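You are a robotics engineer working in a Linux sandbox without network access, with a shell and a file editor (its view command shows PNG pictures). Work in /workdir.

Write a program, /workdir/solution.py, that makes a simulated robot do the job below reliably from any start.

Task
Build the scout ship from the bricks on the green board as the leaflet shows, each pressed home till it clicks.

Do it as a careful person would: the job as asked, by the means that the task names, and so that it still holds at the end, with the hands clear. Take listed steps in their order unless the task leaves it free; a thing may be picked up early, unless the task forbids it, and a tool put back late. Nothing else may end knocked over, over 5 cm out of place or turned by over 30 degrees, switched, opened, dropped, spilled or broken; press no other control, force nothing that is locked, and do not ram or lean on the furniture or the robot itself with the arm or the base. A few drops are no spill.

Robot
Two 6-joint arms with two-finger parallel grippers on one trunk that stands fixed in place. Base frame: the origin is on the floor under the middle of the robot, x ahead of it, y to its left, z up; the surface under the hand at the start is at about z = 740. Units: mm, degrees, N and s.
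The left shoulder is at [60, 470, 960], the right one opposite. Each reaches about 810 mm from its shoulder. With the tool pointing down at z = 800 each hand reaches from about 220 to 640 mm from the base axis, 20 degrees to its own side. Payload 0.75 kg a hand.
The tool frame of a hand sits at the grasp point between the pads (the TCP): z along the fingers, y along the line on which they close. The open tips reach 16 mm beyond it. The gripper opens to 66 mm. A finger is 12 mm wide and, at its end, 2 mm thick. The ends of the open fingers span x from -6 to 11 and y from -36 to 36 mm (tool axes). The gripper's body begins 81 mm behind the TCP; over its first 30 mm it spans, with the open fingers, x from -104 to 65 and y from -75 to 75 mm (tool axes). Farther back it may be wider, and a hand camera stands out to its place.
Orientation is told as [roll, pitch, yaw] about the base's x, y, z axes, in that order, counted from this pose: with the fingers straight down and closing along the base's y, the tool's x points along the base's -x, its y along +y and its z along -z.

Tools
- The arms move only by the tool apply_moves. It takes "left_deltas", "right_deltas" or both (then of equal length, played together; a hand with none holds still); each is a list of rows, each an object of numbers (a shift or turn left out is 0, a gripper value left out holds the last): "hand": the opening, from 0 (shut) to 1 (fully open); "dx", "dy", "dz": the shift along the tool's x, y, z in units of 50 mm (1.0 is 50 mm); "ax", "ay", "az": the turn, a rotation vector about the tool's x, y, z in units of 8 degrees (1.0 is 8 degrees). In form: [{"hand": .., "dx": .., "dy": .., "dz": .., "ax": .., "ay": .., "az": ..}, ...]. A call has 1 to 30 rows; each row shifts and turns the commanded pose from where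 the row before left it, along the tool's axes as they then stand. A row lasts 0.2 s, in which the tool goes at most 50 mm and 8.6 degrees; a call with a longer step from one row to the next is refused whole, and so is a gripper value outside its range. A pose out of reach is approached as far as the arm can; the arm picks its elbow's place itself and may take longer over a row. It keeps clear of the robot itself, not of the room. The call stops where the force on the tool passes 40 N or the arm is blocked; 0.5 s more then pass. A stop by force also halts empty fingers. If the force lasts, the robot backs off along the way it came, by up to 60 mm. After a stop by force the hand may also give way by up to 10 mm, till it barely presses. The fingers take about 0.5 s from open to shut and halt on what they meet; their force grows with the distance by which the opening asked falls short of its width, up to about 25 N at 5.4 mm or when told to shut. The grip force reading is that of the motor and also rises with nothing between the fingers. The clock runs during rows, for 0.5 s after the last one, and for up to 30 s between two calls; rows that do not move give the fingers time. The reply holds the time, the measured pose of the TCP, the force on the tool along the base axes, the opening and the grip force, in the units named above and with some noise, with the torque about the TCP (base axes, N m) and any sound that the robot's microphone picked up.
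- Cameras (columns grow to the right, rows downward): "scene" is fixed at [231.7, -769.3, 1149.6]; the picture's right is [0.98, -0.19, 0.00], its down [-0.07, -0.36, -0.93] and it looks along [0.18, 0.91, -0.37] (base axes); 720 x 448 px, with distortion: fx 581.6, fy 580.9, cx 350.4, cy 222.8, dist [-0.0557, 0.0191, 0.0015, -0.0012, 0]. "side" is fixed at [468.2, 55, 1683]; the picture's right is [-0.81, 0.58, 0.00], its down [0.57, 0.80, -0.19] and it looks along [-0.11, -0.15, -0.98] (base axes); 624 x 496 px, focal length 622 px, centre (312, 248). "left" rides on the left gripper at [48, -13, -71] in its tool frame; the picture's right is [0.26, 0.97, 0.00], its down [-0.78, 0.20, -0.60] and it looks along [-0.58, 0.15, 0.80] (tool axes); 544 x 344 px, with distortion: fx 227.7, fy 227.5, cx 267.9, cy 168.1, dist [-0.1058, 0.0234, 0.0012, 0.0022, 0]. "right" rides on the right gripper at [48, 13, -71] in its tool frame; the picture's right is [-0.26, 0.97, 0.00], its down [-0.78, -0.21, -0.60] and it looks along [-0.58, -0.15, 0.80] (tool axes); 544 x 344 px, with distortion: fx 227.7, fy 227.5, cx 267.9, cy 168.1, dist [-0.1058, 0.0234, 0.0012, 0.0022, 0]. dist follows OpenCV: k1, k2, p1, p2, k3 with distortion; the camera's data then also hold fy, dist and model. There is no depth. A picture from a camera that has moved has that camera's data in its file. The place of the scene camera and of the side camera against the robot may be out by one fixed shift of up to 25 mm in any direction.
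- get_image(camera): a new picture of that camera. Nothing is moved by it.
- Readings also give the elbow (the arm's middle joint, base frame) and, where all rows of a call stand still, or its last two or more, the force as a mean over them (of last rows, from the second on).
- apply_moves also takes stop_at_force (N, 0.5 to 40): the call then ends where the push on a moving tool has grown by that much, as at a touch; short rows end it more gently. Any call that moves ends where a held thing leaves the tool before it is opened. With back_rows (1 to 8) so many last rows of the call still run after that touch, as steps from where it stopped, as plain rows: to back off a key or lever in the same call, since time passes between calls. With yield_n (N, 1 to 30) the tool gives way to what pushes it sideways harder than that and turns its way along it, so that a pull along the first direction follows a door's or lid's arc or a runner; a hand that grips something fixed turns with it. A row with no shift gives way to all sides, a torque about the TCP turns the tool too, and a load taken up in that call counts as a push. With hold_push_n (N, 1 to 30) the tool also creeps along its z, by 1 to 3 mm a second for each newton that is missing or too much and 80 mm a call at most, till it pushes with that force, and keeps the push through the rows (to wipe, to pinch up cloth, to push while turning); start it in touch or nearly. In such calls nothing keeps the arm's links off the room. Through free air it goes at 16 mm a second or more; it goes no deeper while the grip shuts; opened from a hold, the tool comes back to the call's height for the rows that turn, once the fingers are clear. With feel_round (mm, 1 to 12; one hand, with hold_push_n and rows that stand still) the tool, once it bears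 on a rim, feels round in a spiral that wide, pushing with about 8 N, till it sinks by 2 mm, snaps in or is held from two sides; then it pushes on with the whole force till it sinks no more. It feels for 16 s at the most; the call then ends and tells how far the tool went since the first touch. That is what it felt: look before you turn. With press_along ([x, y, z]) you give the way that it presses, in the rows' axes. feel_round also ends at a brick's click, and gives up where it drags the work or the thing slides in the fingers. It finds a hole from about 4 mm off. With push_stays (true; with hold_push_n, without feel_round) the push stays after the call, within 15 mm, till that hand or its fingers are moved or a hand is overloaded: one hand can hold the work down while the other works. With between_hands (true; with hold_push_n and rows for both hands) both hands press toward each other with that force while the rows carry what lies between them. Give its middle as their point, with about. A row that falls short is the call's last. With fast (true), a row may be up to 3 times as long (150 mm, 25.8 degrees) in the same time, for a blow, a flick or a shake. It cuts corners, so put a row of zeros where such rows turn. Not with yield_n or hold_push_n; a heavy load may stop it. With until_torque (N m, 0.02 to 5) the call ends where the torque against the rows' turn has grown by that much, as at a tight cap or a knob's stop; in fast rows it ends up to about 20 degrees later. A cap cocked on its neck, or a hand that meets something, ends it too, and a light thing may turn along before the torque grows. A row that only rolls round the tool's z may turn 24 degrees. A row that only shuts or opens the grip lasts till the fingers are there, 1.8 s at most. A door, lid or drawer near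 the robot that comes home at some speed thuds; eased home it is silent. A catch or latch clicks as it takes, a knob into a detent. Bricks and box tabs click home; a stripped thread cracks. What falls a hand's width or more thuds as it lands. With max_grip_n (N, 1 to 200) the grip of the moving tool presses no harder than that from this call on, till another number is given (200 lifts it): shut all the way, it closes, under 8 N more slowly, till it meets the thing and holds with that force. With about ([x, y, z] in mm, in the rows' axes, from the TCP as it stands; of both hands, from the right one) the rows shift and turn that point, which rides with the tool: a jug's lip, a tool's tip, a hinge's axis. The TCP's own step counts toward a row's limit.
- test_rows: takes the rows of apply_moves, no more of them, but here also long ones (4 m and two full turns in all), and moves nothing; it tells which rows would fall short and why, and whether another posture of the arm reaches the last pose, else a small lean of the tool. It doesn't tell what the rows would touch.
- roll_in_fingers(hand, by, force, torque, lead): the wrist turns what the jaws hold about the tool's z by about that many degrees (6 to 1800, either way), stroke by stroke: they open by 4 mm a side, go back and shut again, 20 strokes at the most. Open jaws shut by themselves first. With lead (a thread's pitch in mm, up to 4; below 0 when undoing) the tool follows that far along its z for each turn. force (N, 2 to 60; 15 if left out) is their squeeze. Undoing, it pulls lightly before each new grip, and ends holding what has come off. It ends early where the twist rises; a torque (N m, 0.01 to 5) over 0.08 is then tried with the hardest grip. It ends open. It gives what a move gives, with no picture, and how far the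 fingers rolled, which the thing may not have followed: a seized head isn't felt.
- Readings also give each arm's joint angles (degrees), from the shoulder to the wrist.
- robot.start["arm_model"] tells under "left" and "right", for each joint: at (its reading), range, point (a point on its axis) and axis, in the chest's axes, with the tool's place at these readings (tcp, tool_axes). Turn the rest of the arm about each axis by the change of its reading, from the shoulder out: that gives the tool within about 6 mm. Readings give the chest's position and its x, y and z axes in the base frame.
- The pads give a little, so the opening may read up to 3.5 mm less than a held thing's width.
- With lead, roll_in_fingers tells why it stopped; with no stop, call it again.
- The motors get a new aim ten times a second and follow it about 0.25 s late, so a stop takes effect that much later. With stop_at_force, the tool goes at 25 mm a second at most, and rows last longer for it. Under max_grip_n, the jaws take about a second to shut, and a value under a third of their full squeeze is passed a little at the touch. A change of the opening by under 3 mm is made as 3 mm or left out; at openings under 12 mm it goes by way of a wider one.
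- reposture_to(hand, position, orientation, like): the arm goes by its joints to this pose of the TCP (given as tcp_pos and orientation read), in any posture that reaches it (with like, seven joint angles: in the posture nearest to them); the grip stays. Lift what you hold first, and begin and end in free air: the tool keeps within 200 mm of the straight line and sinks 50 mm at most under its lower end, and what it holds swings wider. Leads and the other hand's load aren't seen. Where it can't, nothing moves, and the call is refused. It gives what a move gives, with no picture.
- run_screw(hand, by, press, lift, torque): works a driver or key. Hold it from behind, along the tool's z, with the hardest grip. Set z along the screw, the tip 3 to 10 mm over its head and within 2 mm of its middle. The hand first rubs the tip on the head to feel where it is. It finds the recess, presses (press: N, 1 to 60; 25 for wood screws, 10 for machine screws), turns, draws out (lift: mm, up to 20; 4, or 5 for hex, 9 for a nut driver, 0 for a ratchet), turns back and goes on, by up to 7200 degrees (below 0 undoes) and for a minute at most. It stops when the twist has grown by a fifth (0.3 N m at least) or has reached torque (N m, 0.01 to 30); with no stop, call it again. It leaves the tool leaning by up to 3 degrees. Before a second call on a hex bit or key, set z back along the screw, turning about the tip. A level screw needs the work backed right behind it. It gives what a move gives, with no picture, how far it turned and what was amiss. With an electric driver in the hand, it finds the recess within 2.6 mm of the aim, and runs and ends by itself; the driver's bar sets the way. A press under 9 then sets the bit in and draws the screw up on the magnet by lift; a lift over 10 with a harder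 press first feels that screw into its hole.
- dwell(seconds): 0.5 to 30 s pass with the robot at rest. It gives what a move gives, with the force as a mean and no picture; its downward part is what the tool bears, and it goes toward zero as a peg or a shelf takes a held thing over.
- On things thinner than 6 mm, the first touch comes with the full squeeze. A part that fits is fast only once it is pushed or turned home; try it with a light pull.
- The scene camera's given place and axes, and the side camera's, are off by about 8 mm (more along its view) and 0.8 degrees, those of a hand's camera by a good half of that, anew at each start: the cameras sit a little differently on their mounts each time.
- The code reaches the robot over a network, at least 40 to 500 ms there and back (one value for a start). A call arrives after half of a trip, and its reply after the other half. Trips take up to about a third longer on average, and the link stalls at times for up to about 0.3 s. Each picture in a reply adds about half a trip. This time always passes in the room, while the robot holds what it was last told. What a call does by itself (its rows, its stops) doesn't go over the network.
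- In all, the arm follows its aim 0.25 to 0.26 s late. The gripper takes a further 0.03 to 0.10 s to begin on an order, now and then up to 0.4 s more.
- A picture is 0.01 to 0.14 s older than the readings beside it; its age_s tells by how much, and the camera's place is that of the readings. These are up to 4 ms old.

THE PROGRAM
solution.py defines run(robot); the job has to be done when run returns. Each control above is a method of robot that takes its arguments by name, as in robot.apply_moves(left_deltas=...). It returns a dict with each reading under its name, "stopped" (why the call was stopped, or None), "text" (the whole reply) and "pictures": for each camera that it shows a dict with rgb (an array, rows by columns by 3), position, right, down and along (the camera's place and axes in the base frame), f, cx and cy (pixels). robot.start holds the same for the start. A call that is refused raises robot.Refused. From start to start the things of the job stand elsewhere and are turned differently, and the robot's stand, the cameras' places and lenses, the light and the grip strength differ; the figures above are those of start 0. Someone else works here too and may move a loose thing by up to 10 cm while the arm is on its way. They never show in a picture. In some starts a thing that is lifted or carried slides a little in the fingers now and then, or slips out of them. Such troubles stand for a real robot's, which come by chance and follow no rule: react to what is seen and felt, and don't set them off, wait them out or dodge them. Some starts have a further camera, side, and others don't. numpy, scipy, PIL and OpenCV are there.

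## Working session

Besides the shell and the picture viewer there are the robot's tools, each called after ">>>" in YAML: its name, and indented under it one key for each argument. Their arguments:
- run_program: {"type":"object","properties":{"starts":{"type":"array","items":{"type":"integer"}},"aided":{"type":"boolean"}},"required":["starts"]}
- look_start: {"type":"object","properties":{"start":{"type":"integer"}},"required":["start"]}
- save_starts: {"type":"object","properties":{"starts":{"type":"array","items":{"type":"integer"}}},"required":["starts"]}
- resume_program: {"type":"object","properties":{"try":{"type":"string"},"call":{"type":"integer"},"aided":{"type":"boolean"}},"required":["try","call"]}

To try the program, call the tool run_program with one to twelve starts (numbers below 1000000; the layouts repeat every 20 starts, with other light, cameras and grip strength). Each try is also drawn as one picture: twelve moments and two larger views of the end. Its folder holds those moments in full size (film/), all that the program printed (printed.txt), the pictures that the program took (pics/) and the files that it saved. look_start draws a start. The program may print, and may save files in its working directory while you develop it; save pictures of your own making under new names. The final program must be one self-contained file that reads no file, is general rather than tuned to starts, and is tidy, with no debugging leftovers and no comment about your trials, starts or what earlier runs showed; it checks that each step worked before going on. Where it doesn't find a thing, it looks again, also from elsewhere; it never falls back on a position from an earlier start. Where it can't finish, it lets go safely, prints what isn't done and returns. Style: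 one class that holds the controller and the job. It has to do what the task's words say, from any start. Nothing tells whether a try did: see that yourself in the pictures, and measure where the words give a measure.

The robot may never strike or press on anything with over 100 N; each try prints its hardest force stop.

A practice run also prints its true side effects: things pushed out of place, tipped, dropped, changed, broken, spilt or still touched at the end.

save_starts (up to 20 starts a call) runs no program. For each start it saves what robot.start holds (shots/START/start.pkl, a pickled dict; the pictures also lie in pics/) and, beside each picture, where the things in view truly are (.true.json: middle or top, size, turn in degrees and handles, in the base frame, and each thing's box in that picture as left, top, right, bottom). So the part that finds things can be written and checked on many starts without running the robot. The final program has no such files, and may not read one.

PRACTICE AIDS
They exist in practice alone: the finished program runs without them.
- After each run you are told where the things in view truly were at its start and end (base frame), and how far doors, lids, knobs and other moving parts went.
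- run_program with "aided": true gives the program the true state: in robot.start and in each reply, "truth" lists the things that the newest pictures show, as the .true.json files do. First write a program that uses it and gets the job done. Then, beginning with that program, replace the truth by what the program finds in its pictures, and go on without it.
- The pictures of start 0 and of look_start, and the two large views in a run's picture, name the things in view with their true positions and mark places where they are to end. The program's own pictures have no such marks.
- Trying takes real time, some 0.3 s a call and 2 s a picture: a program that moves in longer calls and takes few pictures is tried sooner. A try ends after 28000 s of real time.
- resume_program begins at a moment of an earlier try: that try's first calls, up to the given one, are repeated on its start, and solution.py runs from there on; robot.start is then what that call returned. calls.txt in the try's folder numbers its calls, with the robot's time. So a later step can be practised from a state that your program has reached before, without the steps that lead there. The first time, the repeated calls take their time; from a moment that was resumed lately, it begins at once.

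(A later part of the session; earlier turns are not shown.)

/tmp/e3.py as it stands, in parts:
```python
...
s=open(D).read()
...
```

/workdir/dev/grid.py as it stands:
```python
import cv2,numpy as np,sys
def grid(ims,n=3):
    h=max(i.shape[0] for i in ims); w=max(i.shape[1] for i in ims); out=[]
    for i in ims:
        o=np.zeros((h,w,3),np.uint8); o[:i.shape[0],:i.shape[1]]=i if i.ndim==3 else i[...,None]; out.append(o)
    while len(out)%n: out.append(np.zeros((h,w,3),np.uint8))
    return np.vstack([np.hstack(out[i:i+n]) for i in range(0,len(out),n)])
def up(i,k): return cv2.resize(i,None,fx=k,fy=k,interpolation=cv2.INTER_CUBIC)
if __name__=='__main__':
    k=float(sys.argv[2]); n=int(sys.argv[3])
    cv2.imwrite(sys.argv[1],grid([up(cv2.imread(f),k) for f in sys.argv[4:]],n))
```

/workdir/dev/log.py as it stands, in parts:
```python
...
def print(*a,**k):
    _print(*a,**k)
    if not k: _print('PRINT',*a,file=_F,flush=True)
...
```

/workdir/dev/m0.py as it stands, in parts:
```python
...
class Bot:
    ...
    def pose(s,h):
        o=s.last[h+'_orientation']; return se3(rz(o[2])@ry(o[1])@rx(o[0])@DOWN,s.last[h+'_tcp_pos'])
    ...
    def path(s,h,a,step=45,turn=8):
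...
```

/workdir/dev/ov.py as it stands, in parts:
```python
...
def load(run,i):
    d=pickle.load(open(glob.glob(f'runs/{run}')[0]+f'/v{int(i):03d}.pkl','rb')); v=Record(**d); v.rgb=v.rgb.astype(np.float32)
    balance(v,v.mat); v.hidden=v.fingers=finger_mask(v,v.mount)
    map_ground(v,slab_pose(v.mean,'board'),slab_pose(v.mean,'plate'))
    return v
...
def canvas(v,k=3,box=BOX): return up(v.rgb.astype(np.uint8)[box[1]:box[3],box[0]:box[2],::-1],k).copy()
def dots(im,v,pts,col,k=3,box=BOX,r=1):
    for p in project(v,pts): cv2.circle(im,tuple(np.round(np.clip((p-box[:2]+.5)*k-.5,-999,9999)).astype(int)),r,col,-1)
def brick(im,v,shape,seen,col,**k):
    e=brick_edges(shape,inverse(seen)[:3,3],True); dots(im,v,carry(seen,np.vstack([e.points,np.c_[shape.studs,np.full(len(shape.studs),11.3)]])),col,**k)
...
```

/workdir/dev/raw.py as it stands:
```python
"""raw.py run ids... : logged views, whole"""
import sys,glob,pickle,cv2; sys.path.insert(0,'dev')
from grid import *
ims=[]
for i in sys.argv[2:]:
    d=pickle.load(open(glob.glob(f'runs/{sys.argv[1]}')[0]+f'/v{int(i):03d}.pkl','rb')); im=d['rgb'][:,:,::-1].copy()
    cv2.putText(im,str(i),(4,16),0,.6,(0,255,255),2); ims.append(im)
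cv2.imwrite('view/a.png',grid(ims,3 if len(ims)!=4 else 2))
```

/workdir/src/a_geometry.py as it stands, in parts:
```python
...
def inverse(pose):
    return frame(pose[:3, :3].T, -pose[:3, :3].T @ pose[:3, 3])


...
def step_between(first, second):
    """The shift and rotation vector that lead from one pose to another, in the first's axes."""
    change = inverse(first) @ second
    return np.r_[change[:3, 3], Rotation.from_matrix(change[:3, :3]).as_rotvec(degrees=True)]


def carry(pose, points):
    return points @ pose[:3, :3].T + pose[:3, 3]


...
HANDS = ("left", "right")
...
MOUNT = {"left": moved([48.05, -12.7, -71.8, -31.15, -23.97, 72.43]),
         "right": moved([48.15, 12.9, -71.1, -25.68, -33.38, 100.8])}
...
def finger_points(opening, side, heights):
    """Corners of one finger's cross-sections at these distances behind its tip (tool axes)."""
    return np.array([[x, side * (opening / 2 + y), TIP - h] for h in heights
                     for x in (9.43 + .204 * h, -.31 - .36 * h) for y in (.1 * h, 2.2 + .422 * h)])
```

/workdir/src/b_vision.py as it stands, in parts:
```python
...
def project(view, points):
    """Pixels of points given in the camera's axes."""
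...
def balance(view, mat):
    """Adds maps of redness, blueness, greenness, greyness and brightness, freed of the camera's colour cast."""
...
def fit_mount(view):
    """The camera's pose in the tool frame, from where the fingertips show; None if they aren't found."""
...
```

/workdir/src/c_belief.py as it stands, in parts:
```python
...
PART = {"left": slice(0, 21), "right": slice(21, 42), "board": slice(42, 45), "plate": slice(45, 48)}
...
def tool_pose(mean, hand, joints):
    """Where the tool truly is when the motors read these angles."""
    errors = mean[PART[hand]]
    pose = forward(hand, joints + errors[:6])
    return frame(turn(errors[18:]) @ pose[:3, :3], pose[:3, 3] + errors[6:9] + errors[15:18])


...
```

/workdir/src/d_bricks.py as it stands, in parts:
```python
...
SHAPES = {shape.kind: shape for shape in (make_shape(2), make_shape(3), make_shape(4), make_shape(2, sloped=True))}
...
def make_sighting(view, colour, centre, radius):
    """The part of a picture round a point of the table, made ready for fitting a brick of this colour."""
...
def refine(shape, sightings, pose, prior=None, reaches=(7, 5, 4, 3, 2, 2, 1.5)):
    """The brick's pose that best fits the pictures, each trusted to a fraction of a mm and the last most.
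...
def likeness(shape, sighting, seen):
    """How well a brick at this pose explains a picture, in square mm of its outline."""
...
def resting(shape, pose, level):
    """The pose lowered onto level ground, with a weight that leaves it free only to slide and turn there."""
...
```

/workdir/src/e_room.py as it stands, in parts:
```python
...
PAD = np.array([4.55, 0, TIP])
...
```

```bash
cd /workdir && awk '/===== orange/{c++} c==1' runs/057_start175/o.txt | cut -c1-150 | grep -v "\^\^\|^      t=\|fingers\|close goal" | head -75
```

```text
===== orange [24.  0.  0.] t=236
  view 36 t=238 r {'b': (84, 89), 'p': (102, 103)} [483.83 -58.69 -89.81 409.59 -69.78 -38.61] 7
  view 37 t=242 r {'b': (63, 63), 'p': (55, 55)} [483.82 -58.66 -89.82 409.47 -69.74 -38.55] 7
  fit orange [512.54 -55.88 752.  ] None
  view 38 t=244 r {'b': (111, 111), 'p': (57, 57)} [484.06 -58.41 -89.77 409.83 -69.41 -38.54] 6
  view 39 t=248 r {'b': (116, 118), 'p': (71, 71)} [483.91 -58.43 -89.8  409.69 -69.29 -38.45] 6
  view 40 t=250 r {'b': (100, 100), 'p': (49, 49)} [483.85 -58.44 -89.79 409.74 -68.99 -38.38] 6
  view 41 t=251 r {'b': (109, 112), 'p': (100, 100)} [484.03 -58.41 -89.77 409.78 -69.07 -38.46] 6
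  view 42 t=260 l {'b': (80, 82), 'p': (84, 84)} [483.72 -58.02 -89.74 409.53 -68.76 -38.5 ] 6
  view 43 t=266 r {'b': (54, 54), 'p': (65, 65)} [483.58 -58.12 -89.76 409.3  -68.75 -38.53] 6
  view 44 t=272 l {'b': (129, 129), 'p': (0, 0)} [483.41 -58.12 -89.72 409.17 -68.74 -38.52] 7
  view 45 t=279 r {'b': (74, 74), 'p': (62, 62)} [483.19 -58.36 -89.74 408.91 -69.18 -38.63] 7
  view 46 t=283 r {'b': (93, 93), 'p': (53, 55)} [483.25 -58.35 -89.74 408.97 -69.16 -38.59] 8
  fit orange [509.92 -55.05 752.  ] None
  view 47 t=285 r {'b': (81, 85), 'p': (55, 55)} [483.31 -58.31 -89.74 408.76 -69.28 -38.6 ] 7
  view 48 t=288 r {'b': (71, 76), 'p': (79, 82)} [483.35 -58.32 -89.73 408.83 -69.18 -38.53] 7
  view 49 t=296 l {'b': (180, 185), 'p': (111, 121)} [483.35 -58.35 -89.74 408.97 -69.22 -38.62] 8
  view 50 t=303 r {'b': (72, 72), 'p': (61, 61)} [483.27 -58.44 -89.75 408.98 -69.37 -38.66] 8
  view 51 t=307 r {'b': (94, 94), 'p': (53, 55)} [483.27 -58.41 -89.75 408.98 -69.34 -38.6 ] 7
  view 52 t=309 r {'b': (51, 66), 'p': (84, 84)} [483.44 -58.42 -89.73 408.92 -69.45 -38.66] 7
  view 53 t=318 l {'b': (36, 36), 'p': (0, 0)} [483.34 -58.32 -89.72 408.83 -69.41 -38.65] 7
  view 54 t=324 r {'b': (17, 17), 'p': (0, 0)} [483.36 -58.3  -89.72 408.85 -69.41 -38.65] 7
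  view 55 t=329 l {'b': (92, 92), 'p': (0, 0)} [483.4  -58.32 -89.73 408.88 -69.42 -38.65] 7
  view 56 t=334 r {'b': (71, 71), 'p': (20, 20)} [483.34 -58.22 -89.74 408.68 -69.49 -38.66] 7
  view 57 t=338 l {'b': (146, 146), 'p': (35, 35)} [483.35 -58.24 -89.75 408.86 -69.55 -38.8 ] 7
  view 58 t=342 r {'b': (29, 29), 'p': (29, 29)} [483.34 -58.22 -89.75 409.03 -69.67 -38.74] 7
  view 59 t=345 r {'b': (118, 123), 'p': (112, 113)} [483.3  -58.24 -89.75 408.96 -69.81 -38.57] 8
  view 60 t=349 r {'b': (76, 82), 'p': (136, 136)} [483.4  -58.22 -89.75 409.17 -69.59 -38.59] 8
  fit orange [415.27 -74.68 767.3 ] None
  view 61 t=350 r {'b': (97, 103), 'p': (136, 136)} [483.32 -58.3  -89.75 409.09 -69.44 -38.57] 8
  view 62 t=354 r {'b': (109, 115), 'p': (127, 129)} [483.3  -58.31 -89.75 409.13 -69.43 -38.55] 9
  fit orange [396.66 -59.61 767.3 ] None
  view 63 t=356 r {'b': (73, 73), 'p': (61, 61)} [483.25 -58.36 -89.77 409.09 -69.54 -38.6 ] 8
  view 64 t=360 r {'b': (89, 90), 'p': (51, 52)} [483.3  -58.39 -89.79 409.09 -69.72 -38.67] 8
  fit orange [513.05 -54.82 752.  ] None
  view 65 t=363 r {'b': (96, 101), 'p': (99, 100)} [483.32 -58.37 -89.78 409.02 -69.56 -38.61] 8
  view 66 t=368 r {'b': (96, 100), 'p': (83, 83)} [483.31 -58.31 -89.78 408.97 -69.29 -38.56] 8
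  view 67 t=369 r {'b': (77, 81), 'p': (44, 44)} [483.36 -58.38 -89.78 408.97 -69.5  -38.59] 7
  view 68 t=371 r {'b': (90, 94), 'p': (78, 78)} [483.35 -58.36 -89.78 408.98 -69.33 -38.56] 7
  view 69 t=376 r {'b': (98, 101), 'p': (89, 91)} [483.32 -58.38 -89.79 408.93 -69.57 -38.6 ] 8
  view 70 t=378 r {'b': (91, 92), 'p': (59, 60)} [483.38 -58.35 -89.8  408.98 -69.56 -38.69] 8
  view 71 t=381 r {'b': (40, 40), 'p': (41, 41)} [483.37 -58.36 -89.8  408.93 -69.44 -38.62] 8
  fit orange [512.88 -57.18 752.91] (53, True, 0, 88, 'slope', 999)
  fit blue [ 522.81 -105.53  752.85] (71, True, 0, -100, 'slope', 999)
TAKE t=381 orange right cost 43 open 30 tooltilt 8 q [ 41.  68.  33.   5.  75. -49.] want [ -6.07   0.   -21.08   0.     8.     0.  ]
  view 72 t=387 r {'b': (58, 60), 'p': (62, 62)} [483.38 -58.33 -89.8  409.02 -69.51 -38.55] 7
PRINT orange brick: the orange brick isn't where it was
RECOVER t=387
  view 73 t=391 r {'b': (102, 102), 'p': (39, 39)} [483.39 -58.39 -89.8  408.91 -69.24 -38.55] 7
  view 74 t=396 r {'b': (112, 116), 'p': (89, 89)} [483.39 -58.39 -89.8  409.07 -69.32 -38.55] 8
  view 75 t=398 r {'b': (74, 79), 'p': (87, 87)} [483.3  -58.45 -89.8  409.05 -69.39 -38.56] 8
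  view 76 t=401 r {'b': (80, 80), 'p': (65, 65)} [483.3  -58.43 -89.81 409.08 -69.31 -38.66] 8
  fit orange [511.32 -55.86 752.  ] None
  view 77 t=403 r {'b': (102, 102), 'p': (60, 60)} [483.27 -58.41 -89.8  409.08 -69.18 -38.62] 7
  view 78 t=405 r {'b': (114, 120), 'p': (128, 129)} [483.29 -58.32 -89.8  409.01 -69.19 -38.62] 7
  view 79 t=412 l {'b': (82, 83), 'p': (60, 60)} [483.3  -58.29 -89.81 409.04 -69.19 -38.66] 7
  view 80 t=418 r {'b': (54, 54), 'p': (66, 66)} [483.25 -58.37 -89.82 408.98 -69.18 -38.62] 7
  view 81 t=424 l {'b': (125, 125), 'p': (0, 0)} [483.11 -58.33 -89.8  408.89 -69.13 -38.62] 8
  view 82 t=431 r {'b': (71, 71), 'p': (63, 63)} [483.07 -58.37 -89.8  408.86 -69.28 -38.67] 8
  view 83 t=435 r {'b': (89, 93), 'p': (85, 88)} [483.07 -58.34 -89.81 408.92 -69.34 -38.63] 8
  fit orange [509.54 -55.23 752.  ] None
  view 84 t=438 r {'b': (59, 59), 'p': (48, 48)} [483.12 -58.38 -89.81 408.88 -68.99 -38.61] 7
  view 85 t=440 r {'b': (84, 89), 'p': (75, 78)} [483.25 -58.45 -89.77 408.85 -69.03 -38.52] 7
  view 86 t=449 l {'b': (181, 186), 'p': (108, 116)} [483.29 -58.43 -89.78 409.05 -69.05 -38.61] 8
  view 87 t=455 r {'b': (73, 73), 'p': (62, 62)} [483.22 -58.51 -89.79 409.   -69.2  -38.68] 8
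  view 88 t=460 r {'b': (88, 92), 'p': (87, 90)} [483.25 -58.46 -89.79 409.04 -69.16 -38.6 ] 8
  fit orange [510.06 -54.83 752.  ] None
  view 89 t=463 r {'b': (52, 67), 'p': (87, 87)} [483.4  -58.45 -89.78 408.92 -69.24 -38.68] 7
  view 90 t=472 l {'b': (36, 36), 'p': (0, 0)} [483.3  -58.31 -89.76 408.82 -69.18 -38.67] 7
  view 91 t=477 r {'b': (17, 17), 'p': (0, 0)} [483.31 -58.27 -89.76 408.84 -69.18 -38.67] 7
  view 92 t=482 l {'b': (93, 93), 'p': (0, 0)} [483.29 -58.28 -89.76 408.82 -69.17 -38.66] 7
  view 93 t=487 r {'b': (71, 71), 'p': (19, 19)} [483.25 -58.21 -89.77 408.61 -69.23 -38.72] 7
  view 94 t=492 l {'b': (146, 146), 'p': (34, 34)} [483.2  -58.21 -89.77 408.75 -69.27 -38.76] 7
  view 95 t=496 r {'b': (29, 29), 'p': (30, 30)} [483.18 -58.2  -89.77 408.93 -69.46 -38.7 ] 7
  view 96 t=499 r {'b': (119, 124), 'p': (111, 112)} [483.13 -58.2  -89.78 408.8  -69.63 -38.59] 8
```

```bash
cd /workdir && python3 dev/raw.py 057_start175 36 37 45 46 71 72; cat > dev/m2.py <<'E'
import sys; sys.path.insert(0,'dev')
from ov import *
run,t0,t1,vi=sys.argv[1],float(sys.argv[2]),float(sys.argv[3]),sys.argv[4]
mean=load(run,vi).mean
for l in open(f'runs/{run}/m.txt'):
    w=l.split(); t=float(w[2])
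    if t0<=t<=t1 and w[0] in 'DCFS':
        h='left' if w[1]=='l' else 'right'; a=np.array(w[3:24],float)
        f=lambda q: carry(tool_pose(mean,h,q),PAD)
        print(w[0],t,'aim',f(a[:6]),'at',f(a[6:12]),'goal',f(a[12:18]) if w[0] in 'DC' else '','F',a[18:],w[-1])
E
python3 dev/m2.py 057_start148 416 432 59 | grep -v "^S" ; python3 dev/m2.py 057_start148 429 432 59 | grep "^S"
```

```text
D 416.4 aim [284.86 138.5  787.94] at [283.03 144.13 782.07] goal [283.96 142.   785.84] F [-1.   2.9  0.6] 40.0
D 419.0 aim [309.54 158.61 774.56] at [308.69 158.42 772.67] goal [306.99 159.79 772.82] F [-0.1 -0.2  1.3] 40.0
D 420.1 aim [308.33 158.65 761.65] at [307.73 158.65 760.39] goal [307.   159.79 759.82] F [ 0.6 -0.1  1.4] 7
D 421.4 aim [308.43 159.83 756.63] at [307.6  160.03 755.05] goal [306.62 160.26 754.91] F [ 0.9 -0.8  0.9] 5
D 422.3 aim [306.67 158.58 749.42] at [307.   159.8  748.29] goal [306.62 160.26 747.71] F [-0.1 -0.1  1.4] 4
D 423.3 aim [306.21 158.35 745.83] at [307.12 159.58 747.  ] goal [306.62 160.26 744.21] F [-1.2  2.2 11.6] 3
D 424.0 aim [307.53 159.63 747.27] at [307.12 159.58 747.  ] goal [306.62 160.26 746.22] F [-0.2  0.7 12.6] 4
D 425.0 aim [307.45 159.77 743.62] at [308.17 159.41 746.84] goal [306.63 160.27 742.71] F [-2.4  2.6 18.3] 3
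D 425.8 aim [305.5  158.64 744.8 ] at [308.17 159.41 746.84] goal [306.62 160.26 744.72] F [-1.9  2.2 19. ] 4
D 426.7 aim [304.94 158.62 740.88] at [308.29 159.4  746.85] goal [306.63 160.27 741.22] F [-1.8  5.4 24.5] 3
D 427.5 aim [304.9  159.04 741.75] at [308.16 159.38 746.87] goal [306.63 160.26 743.22] F [-2.7  5.7 23.4] 4
D 428.7 aim [305.17 159.64 737.55] at [308.69 159.24 746.9 ] goal [306.63 160.27 739.71] F [-3.4  7.5 35.2] 3
D 429.6 aim [307.71 156.18 739.82] at [308.48 159.23 746.89] goal [306.63 160.26 741.71] F [-5.6  9.  27.2] 4
S 429.6 aim [307.71 156.18 739.82] at [308.48 159.23 746.89] goal  F [-5.6  9.  27.2] 2
S 431.2 aim [307.95 159.16 746.87] at [307.95 159.16 746.87] goal  F [-2.2  1.5  7.1] 3
```

View /workdir/view/a.png

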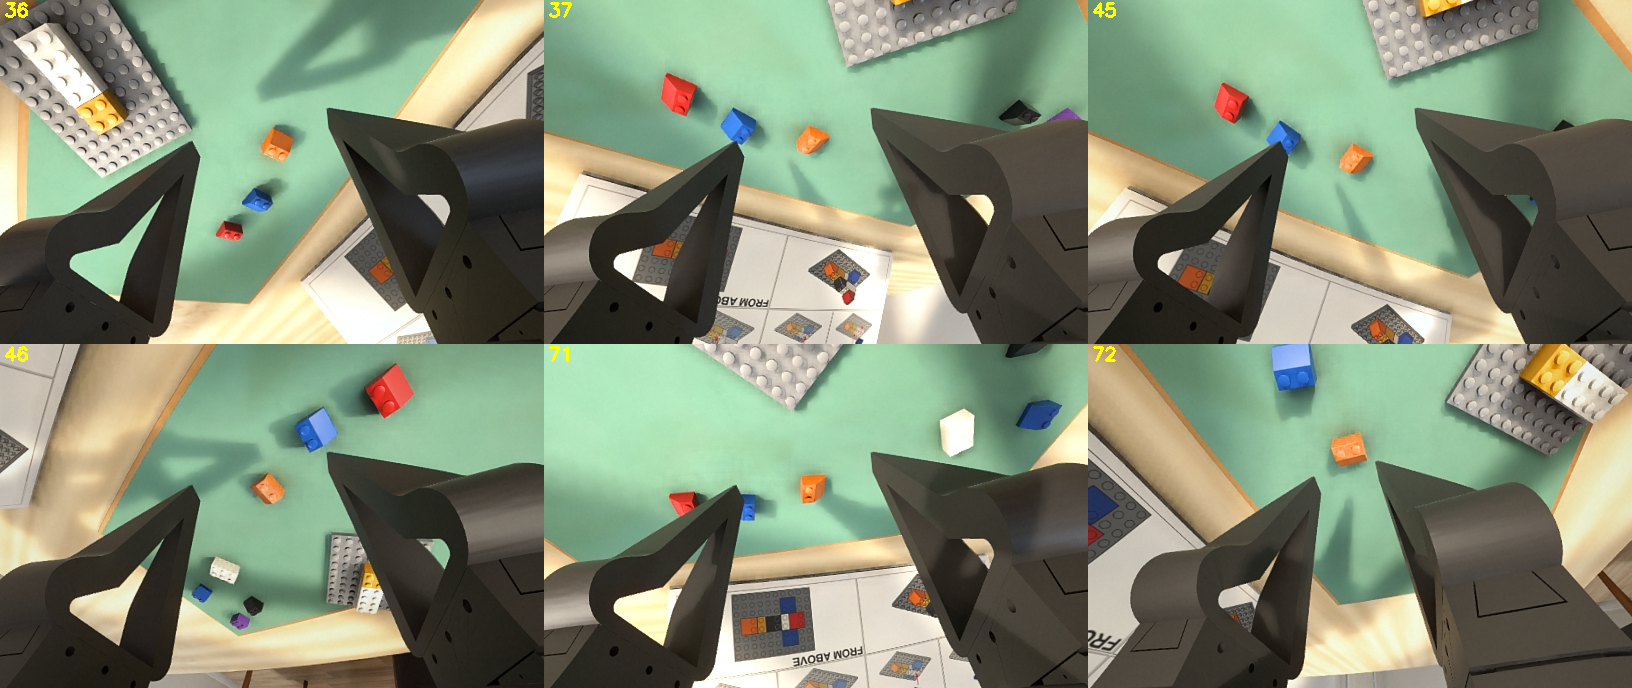

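```bash
cd /workdir && cat > dev/f2.py <<'E'
import sys; sys.path.insert(0,'dev')
from f1 import *
ims=[]
for i in (57,58,59,62,69,72):
    v=load('057_start148',i); b=[l for l in v.loose if l[0]=='blue'][0]
    p=project(v,carry(inverse(v.pose),b[1])).astype(int); box=np.clip([p[0]-90,p[1]-60,p[0]+90,p[1]+60],0,999)
    im=canvas(v,3,box)
    if b[2] is not None: brick(im,v,SHAPES['slope'],inverse(v.pose)@b[2],(255,0,255),box=box)
    ims.append(im); print(i,v.pose[:3,3],v.joints,v.mean[PART['left']])
cv2.imwrite('view/a.png',grid(ims,3))
E
python3 dev/f2.py; sed -n 1,100p src/c_belief.py
```

```text
57 [255.89 198.93 861.85] [-50.97  23.28 114.37  -0.76  45.1   -8.43] [-0.25  0.19 -0.65  0.63 -1.36  2.55 -2.05  1.52  5.53 -1.27 -0.44 -0.8   0.25 -0.72  0.16 -0.08 -0.34  0.34  0.06 -0.01 -0.05]
58 [266.29 109.73 861.72] [ -54.44   25.9   109.3    -0.98   47.1  -101.96] [-0.25  0.18 -0.62  0.63 -1.38  2.54 -2.04  1.5   5.63 -1.27 -0.43 -0.8   0.25 -0.72  0.16 -0.05 -0.12  0.2   0.06  0.   -0.01]
59 [307.01 120.58 840.07] [ -50.55   28.78  109.76   -0.7    43.2  -124.34] [-0.25  0.18 -0.62  0.63 -1.38  2.54 -2.04  1.5   5.63 -1.27 -0.43 -0.8   0.25 -0.72  0.16 -0.04 -0.09  0.16  0.04  0.   -0.01]
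62 [307.72 122.3  836.98] [ -50.35   29.11  109.95   -0.77   42.9  -124.59] [-0.25  0.2  -0.64  0.63 -1.37  2.54 -2.04  1.47  5.74 -1.28 -0.42 -0.79  0.25 -0.72  0.17 -0.03 -0.1   0.07  0.03  0.05 -0.01]
69 [307.28 122.18 837.77] [ -50.35   29.05  109.84   -0.82   43.16 -123.96] [-0.21  0.19 -0.59  0.65 -1.41  2.55 -2.06  1.23  5.89 -1.39 -0.43 -0.8   0.24 -0.71  0.23 -0.18 -0.02  0.04  0.04 -0.04 -0.07]
72 [308.5  122.01 836.86] [ -50.35   29.17  109.89   -0.7    42.82 -124.94] [-0.21  0.2  -0.61  0.65 -1.4   2.56 -2.07  1.23  5.89 -1.4  -0.43 -0.81  0.24 -0.71  0.24 -0.08 -0.11  0.04  0.01  0.02 -0.04]
# ---------------------------------------------------------------- where the hands, the board and the plate are

TABLE_TOP, BOARD_TOP, PLATE_THICKNESS = 740., 748., 3.2
BOARD_HALF, MAT_HALF, PLATE_HALF = np.array([200., 110.]), np.array([194., 103.9]), np.array([40., 32.])
# One Kalman filter holds, for each hand, its joint offsets, a fixed shift, the error of its camera
# mount and a drift that is forgotten as the arm moves; and x, y and heading of the board and the plate.
PART = {"left": slice(0, 21), "right": slice(21, 42), "board": slice(42, 45), "plate": slice(45, 48)}
DRIFT = np.repeat([.7, .3], 3)
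LEVEL = {"board": BOARD_TOP, "plate": BOARD_TOP + PLATE_THICKNESS}


def new_belief():
    hand = np.r_[.7, .7, .7, 2.5, 1.5, 2.5, 3, 3, 3, .4, .4, .4, .3, .3, .3, DRIFT]
    return Record(mean=np.zeros(48), spread=np.diag(np.r_[hand, hand, np.ones(6)] ** 2), mount=dict(MOUNT),
                  known=set(), last={})


def tool_pose(mean, hand, joints):
    """Where the tool truly is when the motors read these angles."""
    errors = mean[PART[hand]]
    pose = forward(hand, joints + errors[:6])
    return frame(turn(errors[18:]) @ pose[:3, :3], pose[:3, 3] + errors[6:9] + errors[15:18])


def joints_for(mean, hand, pose):
    """The motor angles that truly bring the tool to a pose, or None."""
    errors = mean[PART[hand]]
    joints = backward(hand, frame(turn(-errors[18:]) @ pose[:3, :3], pose[:3, 3] - errors[6:9] - errors[15:18]))
    return None if joints is None else joints - errors[:6]


def camera_pose(belief, view, mean=None):
    mean = belief.mean if mean is None else mean
    return tool_pose(mean, view.hand, view.joints) @ belief.mount[view.hand] @ moved(mean[PART[view.hand]][9:15])


def slab_pose(mean, name):
    x, y, heading = mean[PART[name]]
    return frame(about_z(heading), (x, y, LEVEL[name]))


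def set_slab(belief, name, place, spread):
    part = PART[name]
    belief.mean[part] = place
    belief.spread[part, :] = belief.spread[:, part] = 0
    belief.spread[part, part] = np.diag(np.square(spread))
    belief.known.add(name)


def age(belief, view):
    """Lets the belief loosen by how far the hand has gone since its last picture."""
    now = forward(view.hand, view.joints)
    step = step_between(belief.last.get(view.hand, now), now)
    belief.last[view.hand] = now
    keep = np.exp(-(np.linalg.norm(step[:3]) + np.linalg.norm(step[3:]) + 2) / 250)
    drift = np.arange(48)[PART[view.hand]][15:]
    belief.mean[drift] *= keep
    belief.spread[drift, :] *= keep
    belief.spread[:, drift] *= keep
    belief.spread[drift, drift] += (1 - keep ** 2) * DRIFT ** 2
    for name, creep in (("board", [.1, .1, .02]), ("plate", [.2, .2, .2])):
        belief.spread[PART[name], PART[name]] += np.diag(np.square(creep))


def plate_edges(eye):
    return slab_edges(PLATE_HALF, (.4, -1.2), eye, 2, 1.)


def plate_shift(belief, view, ship):
    """The small shift and turn by which a picture shows the plate to have been nudged."""
    to_camera, plate = inverse(camera_pose(belief, view)), slab_pose(belief.mean, "plate")
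    eye = inverse(to_camera @ plate)[:3, 3]
    marks = [(plate_edges(eye), view.hidden)] + ([(ship_edges(ship, eye), view.handful)] if ship else [])
    shifts = np.vstack([ground_grid((0, 0), (half, half), cell, 0.).reshape(-1, 3)
                        for half, cell in ((4, .5), (15, 1))])
    options = []
    for angle in np.arange(-9, 9.1, 1.5):
        seen = to_camera @ plate @ frame(about_z(angle))
        score = sum(edge_support(view, seen, edges, shifts @ to_camera[:3, :3].T, hidden) for edges, hidden in marks)
        score -= .5 * np.log1p(np.square(shifts).sum(1) + angle ** 2)
        options.append((score.max(), *shifts[score.argmax(), :2], angle))
    return np.array(max(options)[1:])


def absorb(belief, view, names, reaches, ship):
    """Corrects the belief by the edges of the named slabs and the ship; returns how well each slab fits."""
    def seen(mean, name):
        return inverse(camera_pose(belief, view, mean)) @ slab_pose(mean, name)

    mean, sureness = belief.mean.copy(), np.linalg.inv(belief.spread)
    lever, fits = {}, {}
    for name in names:
        lever[name] = np.zeros((6, 48))
        for i in np.r_[PART[view.hand], PART[name]]:
            lever[name][:, i] = step_between(seen(mean, name), seen(mean + .01 * np.eye(48)[i], name)) / .01
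    for reach in reaches:
        matrix, vector = sureness.copy(), sureness @ (belief.mean - mean)
        for name in names:
            pose = seen(mean, name)
            eye = inverse(pose)[:3, 3]
```

View /workdir/view/a.png

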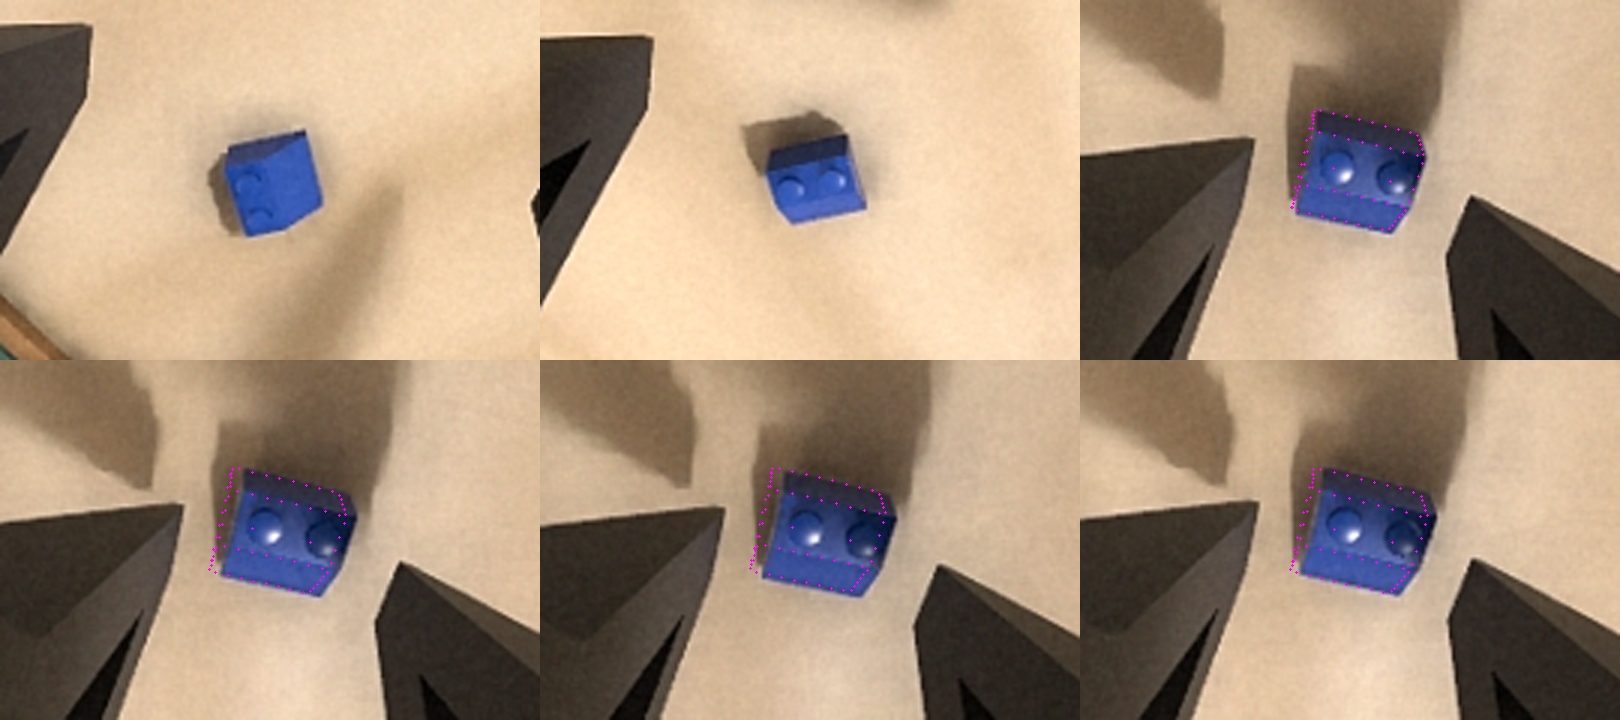

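```bash
cd /workdir && cat > dev/f3.py <<'E'
import sys; sys.path.insert(0,'dev')
from f1 import *
for ids in ((57,58),(60,61),(57,58,59),(63,64),(67,68),(70,71),(58,),(59,),(62,),(69,)):
    vs=[load('057_start148',i) for i in ids]; b=[l for l in load('057_start148',59).loose if l[0]=='blue'][0]
    sg=[make_sighting(v,'blue',b[1],22) for v in vs]
    pr=resting(SHAPES['slope'],b[2],740.); w=pr[1].copy(); w[:3,:3]=0
    p=refine(SHAPES['slope'],sg,pr[0],(pr[0],w),(7,5,4,3,3,2,2,2,2,1.5,1.5))
    print(ids,p[:3,3],[round(likeness(SHAPES['slope'],s,inverse(s.camera)@p)) for s in sg])
E
python3 dev/f3.py; grep -n "PAD\b.*=\|def finger_points" -A0 src/*.py; grep -n "def finger_points" -A14 src/*.py | cut -d- -f3- ; grep -n "TAKE\|close goal\|fingers 0\|grip \|landed" runs/057_start148/o.txt | head -36 | cut -c1-120
```

```text
(57, 58) [307.07 161.08 741.29] [237, 227]
(60, 61) [308.1  161.21 741.13] [129, 247]
(57, 58, 59) [307.13 161.   741.46] [243, 221, 208]
(63, 64) [307.61 161.27 741.64] [144, 235]
(67, 68) [308.57 160.93 740.79] [256, 308]
(70, 71) [307.77 161.17 741.4 ] [162, 239]
(58,) [306.94 160.94 741.15] [226]
(59,) [307.05 161.13 740.94] [210]
(62,) [307.23 160.85 741.43] [197]
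(69,) [307.04 161.28 740.7 ] [201]
src/a_geometry.py:118:def finger_points(opening, side, heights):
--
src/e_room.py:3:PAD = np.array([4.55, 0, TIP])
src/a_geometry.py:118:def finger_points(opening, side, heights):
    """Corners of one finger's cross-sections at these distances behind its tip (tool axes)."""
    return np.array([[x, side * (opening / 2 + y), TIP - h] for h in heights
                     for x in (9.43 + .204 * h, -.31 - .36 * h) for y in (.1 * h, 2.2 + .422 * h)])

25:TAKE t=61 white right cost 0 open 30 tooltilt 0 q [ 36.  31. 105.  -2.  44. 126.] want [ -5.35   0.   -20.6    0.    
27:    close goal z 752.85
28:    fingers 0 15.4 z 752.54
29:    fingers 0 14.7 z 752.64
31:  grip 17 28 [-0.02 -0.99  0.33] 15.6
38:  grip 18 29 [ 0.04 -1.24 -0.39] 14.7
42:  grip 19 32 [ 0.05 -1.14 -0.21] 14.7
46:  landed [ 1.55 -0.64  1.7 ] inhand [-0.14 -0.75] [0.0, -1.5, 7.3]
88:TAKE t=124 yellow left cost 21 open 30 tooltilt 19 q [-39.  50.  72. -21.  64.  15.] want [ -3.17   0.   -19.1    0. 
90:    close goal z 748.33
91:    fingers 0 15.8 z 752.51
92:    fingers 0 15.1 z 752.61
94:  grip 25 27 [-1.53 -0.18  0.08] 15.0
100:  grip 26 29 [-1.63  0.03 -0.22] 15.0
106:TAKE t=170 yellow right cost 0 open 30 tooltilt 0 q [61. 49. 69. -2. 63. 57.] want [ -5.35   0.   -20.6    0.     0.
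108:    close goal z 752.75
109:    fingers 0 15.6 z 754.55
111:    fingers 0 15.4 z 752.11
112:    fingers 0 14.7 z 752.32
114:  grip 30 26 [1.43 1.19 0.43] 14.7
121:  grip 31 28 [ 1.71  0.58 -0.01] 14.7
125:  grip 32 27 [ 1.6   0.71 -0.17] 14.7
129:  landed [ 2.27 -0.8   1.7 ] inhand [1.87 0.15] [-0.2, -2.3, 6.8]
151:TAKE t=209 orange right cost 8 open 30 tooltilt 0 q [ 49.  60.  48.  -2.  73. -11.] want [ -5.35   0.   -20.6    0. 
153:    close goal z 752.88
154:    fingers 0 15.4 z 754.31
155:    fingers 0 14.7 z 754.2
157:  grip 37 31 [-0.65  0.24 -0.02] 14.7
164:  grip 38 27 [-0.59 -0.12 -0.65] 14.7
168:  grip 39 28 [-0.59 -0.23 -0.42] 14.7
172:  landed [ 2.6  -0.71  1.7 ] inhand [-0.62 -0.18] [-0.8, -0.4, 8.6]
218:    fingers 0 0.0 z 798.65
236:    fingers 0 0.0 z 798.42
258:    close goal z 757.5
264:    fingers 0 15.6 z 759.5
269:    fingers 0 15.6 z 757.19
```

```bash
cd /workdir && grep -n "def fit_mount" -B32 -A40 src/b_vision.py | cut -d- -f2- | cut -c1-125; cat > dev/f4.py <<'E'
import sys; sys.path.insert(0,'dev')
from f1 import *
ims=[]
for i in (0,1,25,57,59,30):
    v=load('057_start148',i); print(i,v.hand,step_between(MOUNT[v.hand],v.mount),v.opening,v.mean[PART[v.hand]][6:9])
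    box=np.array([150,70,400,250]); im=canvas(v,2,box)
    for side in(1,-1): dots(im,v,carry(inverse(v.mount),finger_points(v.opening,side,np.arange(0,40,2))),(0,255,255),2,box)
    ims.append(im)
cv2.imwrite('view/a.png',grid(ims,3))
E
python3 dev/f4.py
```

```text
    support = (sample(view.ridges.reshape(-1, width), stacked) - .3) * (1 - sample(hidden, pixels, 1))
    return support @ edges.weight


def slab_edges(half, levels, eye, spacing, noise):
    """Samples on the outline of a flat rectangle; `levels` are its heights on the sides away from and toward `eye`."""
    points, along, outward = [], [], []
    for axis, side in product((0, 1), (-1, 1)):
        normal, tangent = np.eye(3)[axis] * side, np.eye(3)[1 - axis]
        level = levels[int(eye @ normal > half[axis])]
        for t in np.arange(spacing, half[1 - axis], spacing):
            points += [normal * half[axis] + tangent * t * sign + UP * level for sign in (-1, 1)]
            along += [tangent] * 2
            outward += [normal] * 2
    return Record(points=np.array(points), along=np.array(along), outward=np.array(outward),
                  weight=np.full(len(points), noise ** -2))


def finger_edges(opening):
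    """Samples on the outline of both fingertips as the hand's camera sees them (tool axes)."""
    points, along, outward = [], [], []
    for side in (-1, 1):
        corners = finger_points(opening, side, (0, 28))
        for first, last, count, away in ((0, 2, 7, [0, 0, 1]), (1, 5, 14, [1, side * .3, .4]),
                                         (2, 6, 14, [-1, -side * .3, .4])):
            span = corners[last] - corners[first]
            points += [corners[first] + span * t for t in np.linspace(.15, .85, count)]
            along += [unit(span)] * count
            outward += [away] * count
    return Record(points=np.array(points), along=np.array(along), outward=np.array(outward, float), weight=2.)


187:def fit_mount(view):
    """The camera's pose in the tool frame, from where the fingertips show; None if they aren't found."""
    nominal, edges = MOUNT[view.hand], finger_edges(view.opening)
    shade = cv2.GaussianBlur(np.clip(view.bright, -1.1, -.2), (0, 0), 1.5)
    shifts = np.stack(np.meshgrid(*[np.arange(-45., 46., 1.5)] * 2), -1).reshape(-1, 1, 2)
    guesses = []
    for depth in range(-20, 21, 4):
        pixels, normals = edge_pixels(view, inverse(nominal @ shifted(z=depth)), edges)
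        score = (sample(shade, shifts + pixels + 2.5 * normals) - sample(shade, shifts + pixels - 2.5 * normals)).sum(1)
        slide = -shifts[score.argmax(), 0] * (90 - depth) / view.focal
        guesses.append((score.max(), nominal @ shifted(*slide, depth)))
    mount = max(guesses, key=lambda guess: guess[0])[1]
    prior = np.diag(np.repeat([8., .4], 3) ** -2.)
    for reach in (8, 6, 4, 3, 2, 2, 2):
        terms = edge_terms(view, -view.rgb.mean(-1), inverse(mount), edges, reach, 10, np.zeros_like(view.bright))
        off = step_between(np.eye(4), mount @ inverse(nominal))
        mount = inverse(moved(np.linalg.solve(terms.matrix + prior, terms.vector + prior @ off))) @ mount
    return mount if terms.hits > .5 * terms.free else None
0 left [ 0.36  1.38 11.63 -0.02 -0.2   0.69] 66.0 [-0.32 -0.38  1.24]
1 right [-0.68 -1.66 -2.77  0.34 -0.13 -0.19] 66.0 [ 1.36  0.27 -0.08]
25 left [-0.89  0.83 10.86  0.29 -0.87  0.87] 15.0 [-1.98  1.46  4.33]
57 left [-0.9   0.91 10.84  0.27 -0.89  0.87] 66.0 [-2.05  1.52  5.53]
59 left [-0.9   0.92 10.85  0.27 -0.89  0.87] 30.0 [-2.04  1.5   5.63]
30 right [-0.46 -0.96 -2.25  0.32 -0.18 -0.32] 14.7 [ 1.82 -0.9  -0.22]
```

View /workdir/view/a.png

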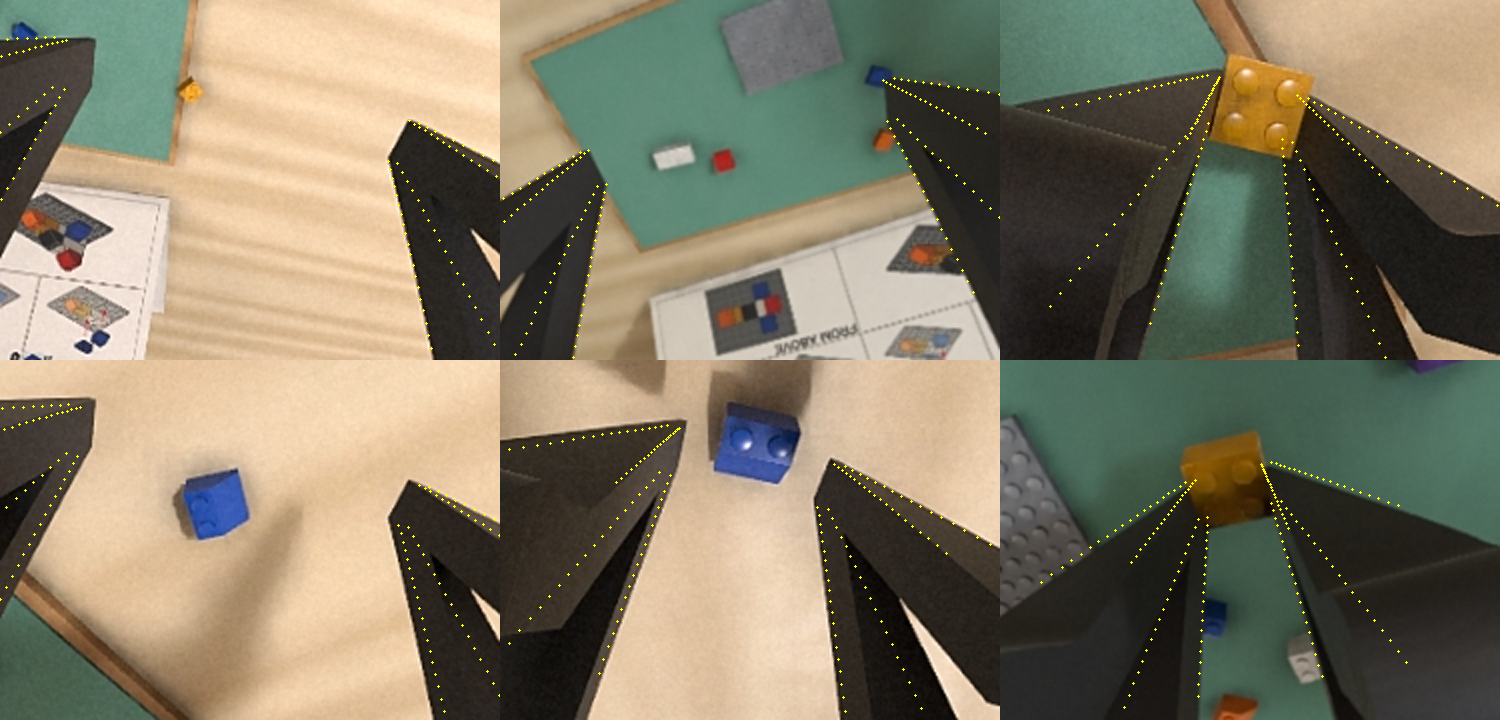

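```bash
cd /workdir && ls runs | wc -l; du -sh runs; sed -n 1,128p src/b_vision.py | grep -n "def \|\"\"\"" | cut -c1-150; grep -n "def edge_terms" -A26 src/b_vision.py | cut -d- -f2-; grep -n "def strongest_step" -A14 src/b_vision.py | cut -d- -f2-; grep -n "def balance" -A26 src/b_vision.py | cut -d- -f2-
```

```text
154
11G	runs
6:def make_view(picture, hand, joints, opening):
13:def project(view, points):
14:    """Pixels of points given in the camera's axes."""
25:def sight_lines(view, pixels):
26:    """Unit directions, in the camera's axes, of pixels."""
32:def sample(image, pixels, outside=None):
38:def mat_colour(rgb):
39:    """Colour of the greenest large patch of a picture, and the share of the picture that it covers."""
49:def washed_out(rgb):
50:    """Where a picture shows a wide stretch of overexposed table, which a white brick still outshines in blue."""
57:def balance(view, mat):
58:    """Adds maps of redness, blueness, greenness, greyness and brightness, freed of the camera's colour cast."""
73:def cover(mask, view, points, margin=2):
74:    """Paints the outline of a convex body (camera axes) into a mask."""
81:def paint_slab(mask, view, seen, half, value=1):
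82:    """Paints a flat rectangle into a mask, as far as it lies in front of the camera."""
89:def finger_mask(view, mount):
99:def edge_pixels(view, seen, edges):
100:    """Pixels of edge samples and their normals, which point away from the body."""
108:def strongest_step(image, pixels, normals, reach):
109:    """Offset and size of the best edge along each normal: a fall of a plain map, any change of a colour one."""
122:def edge_terms(view, image, seen, edges, reach, least, hidden):
123:    """Normal equations for a step of the pose `seen` (thing in camera) that lays its edges on the picture's."""
122:def edge_terms(view, image, seen, edges, reach, least, hidden):
    """Normal equations for a step of the pose `seen` (thing in camera) that lays its edges on the picture's."""
    pixels, normals = edge_pixels(view, seen, edges)
    offsets, strength = strongest_step(image, pixels, normals, reach)
    free = sample(hidden, np.stack([pixels, pixels + (offsets + 2)[:, None] * normals,
                                    pixels + (offsets - 2)[:, None] * normals]), 1).max(0) < .1
    free &= edges.weight > 0
    nudges = np.concatenate([np.broadcast_to(np.eye(3)[:, None], (3, len(pixels), 3)),
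                             np.radians(np.cross(np.eye(3)[:, None], edges.points))])
    slopes = ((project(view, carry(seen, edges.points + .01 * nudges)) - pixels) * normals).sum(-1).T / .01
    found = free & (strength > least)
    weights = found * edges.weight / (1 + (offsets / (.4 * reach)) ** 2) ** 2
    return Record(matrix=slopes.T @ (slopes * weights[:, None]), vector=slopes.T @ (weights * offsets),
                  free=free.sum(), hits=(found & (np.abs(offsets) < 1)).sum())


def ridge_maps(image, half_strength):
    """For eight directions, how plainly the colour changes that way at each pixel, from 0 to 1."""
    slopes = np.stack([cv2.Sobel(image, -1, 1, 0), cv2.Sobel(image, -1, 0, 1)], -1) / 8
    change = [np.linalg.norm(slopes @ about_z(22.5 * k)[:2, 0], axis=-1) for k in range(8)]
    return np.array([cv2.GaussianBlur(c / (c + half_strength), (0, 0), 1) for c in change], np.float32)


def ridge_slots(normals):
    return np.round(np.degrees(np.arctan2(normals[..., 1], normals[..., 0])) / 22.5).astype(int) % 8


108:def strongest_step(image, pixels, normals, reach):
    """Offset and size of the best edge along each normal: a fall of a plain map, any change of a colour one."""
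    offsets = np.arange(-reach - 1.5, reach + 1.51, .5)
    across = normals[:, None, None, ::-1] * [1, -1] * np.array([-1., 0., 1.])[:, None]
    profile = sample(image, pixels[:, None, None] + offsets[:, None, None] * normals[:, None, None] + across).mean(2)
    fall = profile[:, :-4] - profile[:, 4:]
    if fall.ndim == 3:
        fall = np.linalg.norm(fall, axis=-1)
    best, rows = fall[:, 1:-1].argmax(1) + 1, np.arange(len(fall))
    before, peak, after = fall[rows, best - 1], fall[rows, best], fall[rows, best + 1]
    fine = np.clip((before - after) / np.minimum(before - 2 * peak + after, -1e-6), -1, 1) / 4
    return offsets[best + 2] + fine, peak * (peak >= np.maximum(before, after))


def edge_terms(view, image, seen, edges, reach, least, hidden):
57:def balance(view, mat):
    """Adds maps of redness, blueness, greenness, greyness and brightness, freed of the camera's colour cast."""
    level = np.log(cv2.GaussianBlur(view.rgb, (0, 0), .6) * (MAT_COLOUR / mat).astype(np.float32) + .05)
    view.red, view.blue = level[..., 0] - level[..., 1], level[..., 2] - level[..., 1]
    view.green = -.75 * view.red - .25 * view.blue
    view.grey = -np.maximum(view.green, view.red - view.blue - .05)
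    view.bright = level.max(-1)
    view.glaring = (view.rgb[..., 0] > 245) & (view.rgb[..., 2] < 225)
    view.washed = washed_out(view.rgb)
    view.tones = 100 * np.log(cv2.GaussianBlur(view.rgb, (0, 0), .5) + 25)
    view.ridges = ridge_maps(view.tones, 5)
    on_mat = (np.abs(view.green - .27) < .06) & (np.abs(view.blue + .13) < .1)
    if on_mat.sum() > 2000:
        view.bright -= np.median(view.bright[on_mat])


def cover(mask, view, points, margin=2):
    """Paints the outline of a convex body (camera axes) into a mask."""
    outline = cv2.convexHull(np.round(np.clip(project(view, points), -3000, 3000)).astype(np.int32))
    cv2.fillConvexPoly(mask, outline, 1)
    if margin:
        cv2.polylines(mask, [outline], True, 1, 2 * margin)


def paint_slab(mask, view, seen, half, value=1):
    """Paints a flat rectangle into a mask, as far as it lies in front of the camera."""
    pixels = np.stack(np.meshgrid(*[np.arange(0., size, 2) + .5 for size in mask.shape[::-1]]), -1)
```

```bash
cd /workdir && cat > dev/mt.py <<'E'
"""mount fits on many logged views"""
import sys; sys.path.insert(0,'dev')
from ov import *
from multiprocessing import Pool
cv2.setNumThreads(1)
def views(run,hand,n=8):
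    out=[]
    for f in sorted(glob.glob(f'runs/{run}/v0[0-2]*.pkl')):
        d=pickle.load(open(f,'rb'))
        if d['hand']==hand and d['opening']>65:
            v=Record(**d); v.rgb=v.rgb.astype(np.float32); balance(v,v.mat); out.append(v)
            if len(out)==n: break
    return out
def one(a):
    run,hand=a; vs=views(run,hand); r=[]
    for v in vs:
        m=fit_mount(v); r.append(np.full(6,np.nan) if m is None else step_between(MOUNT[hand],m))
    return run,hand,np.array(r)
RUNS=[d[5:] for r in('046','047','048','053','057') for d in sorted(glob.glob(f'runs/{r}_*'))]
if __name__=='__main__':
    res=Pool(2).map(one,[(r,h) for r in RUNS for h in HANDS]); pickle.dump(res,open('dev/mt.pkl','wb'))
    n=bad=0; E=[]
    for run,hand,r in res:
        med=np.nanmedian(r,0); e=np.linalg.norm((r-med)[:,:3],axis=1); n+=len(e); bad+=(~(e<2)).sum(); E+=list(r-med)
        if not (e<2).all(): print(run,hand,med[:3],e)
    print(n,bad,np.nanpercentile(np.abs(E),[50,90],axis=0)); print(np.std([np.nanmedian(r,0) for *_,r in res],0))
E
time python3 dev/mt.py
```

```text
053_start134 left [-3.48 -1.65 -5.47] [0.14 0.14 0.17 3.67]
057_start145 right [-1.62  1.51  0.26] [9.28 0.09 0.02 0.05 0.05 0.06 0.04]
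057_start148 left [-2.76  3.53  3.89] [8.64 0.04 0.02 0.09 0.03 0.06 0.04]
888 3 [[0.03 0.02 0.02 0.01 0.02 0.01]
 [0.12 0.07 0.08 0.04 0.05 0.03]]
[2.58 2.85 5.4  0.13 0.12 0.26]
real	1m43.364s
user	3m15.905s
sys	0m5.163s
```

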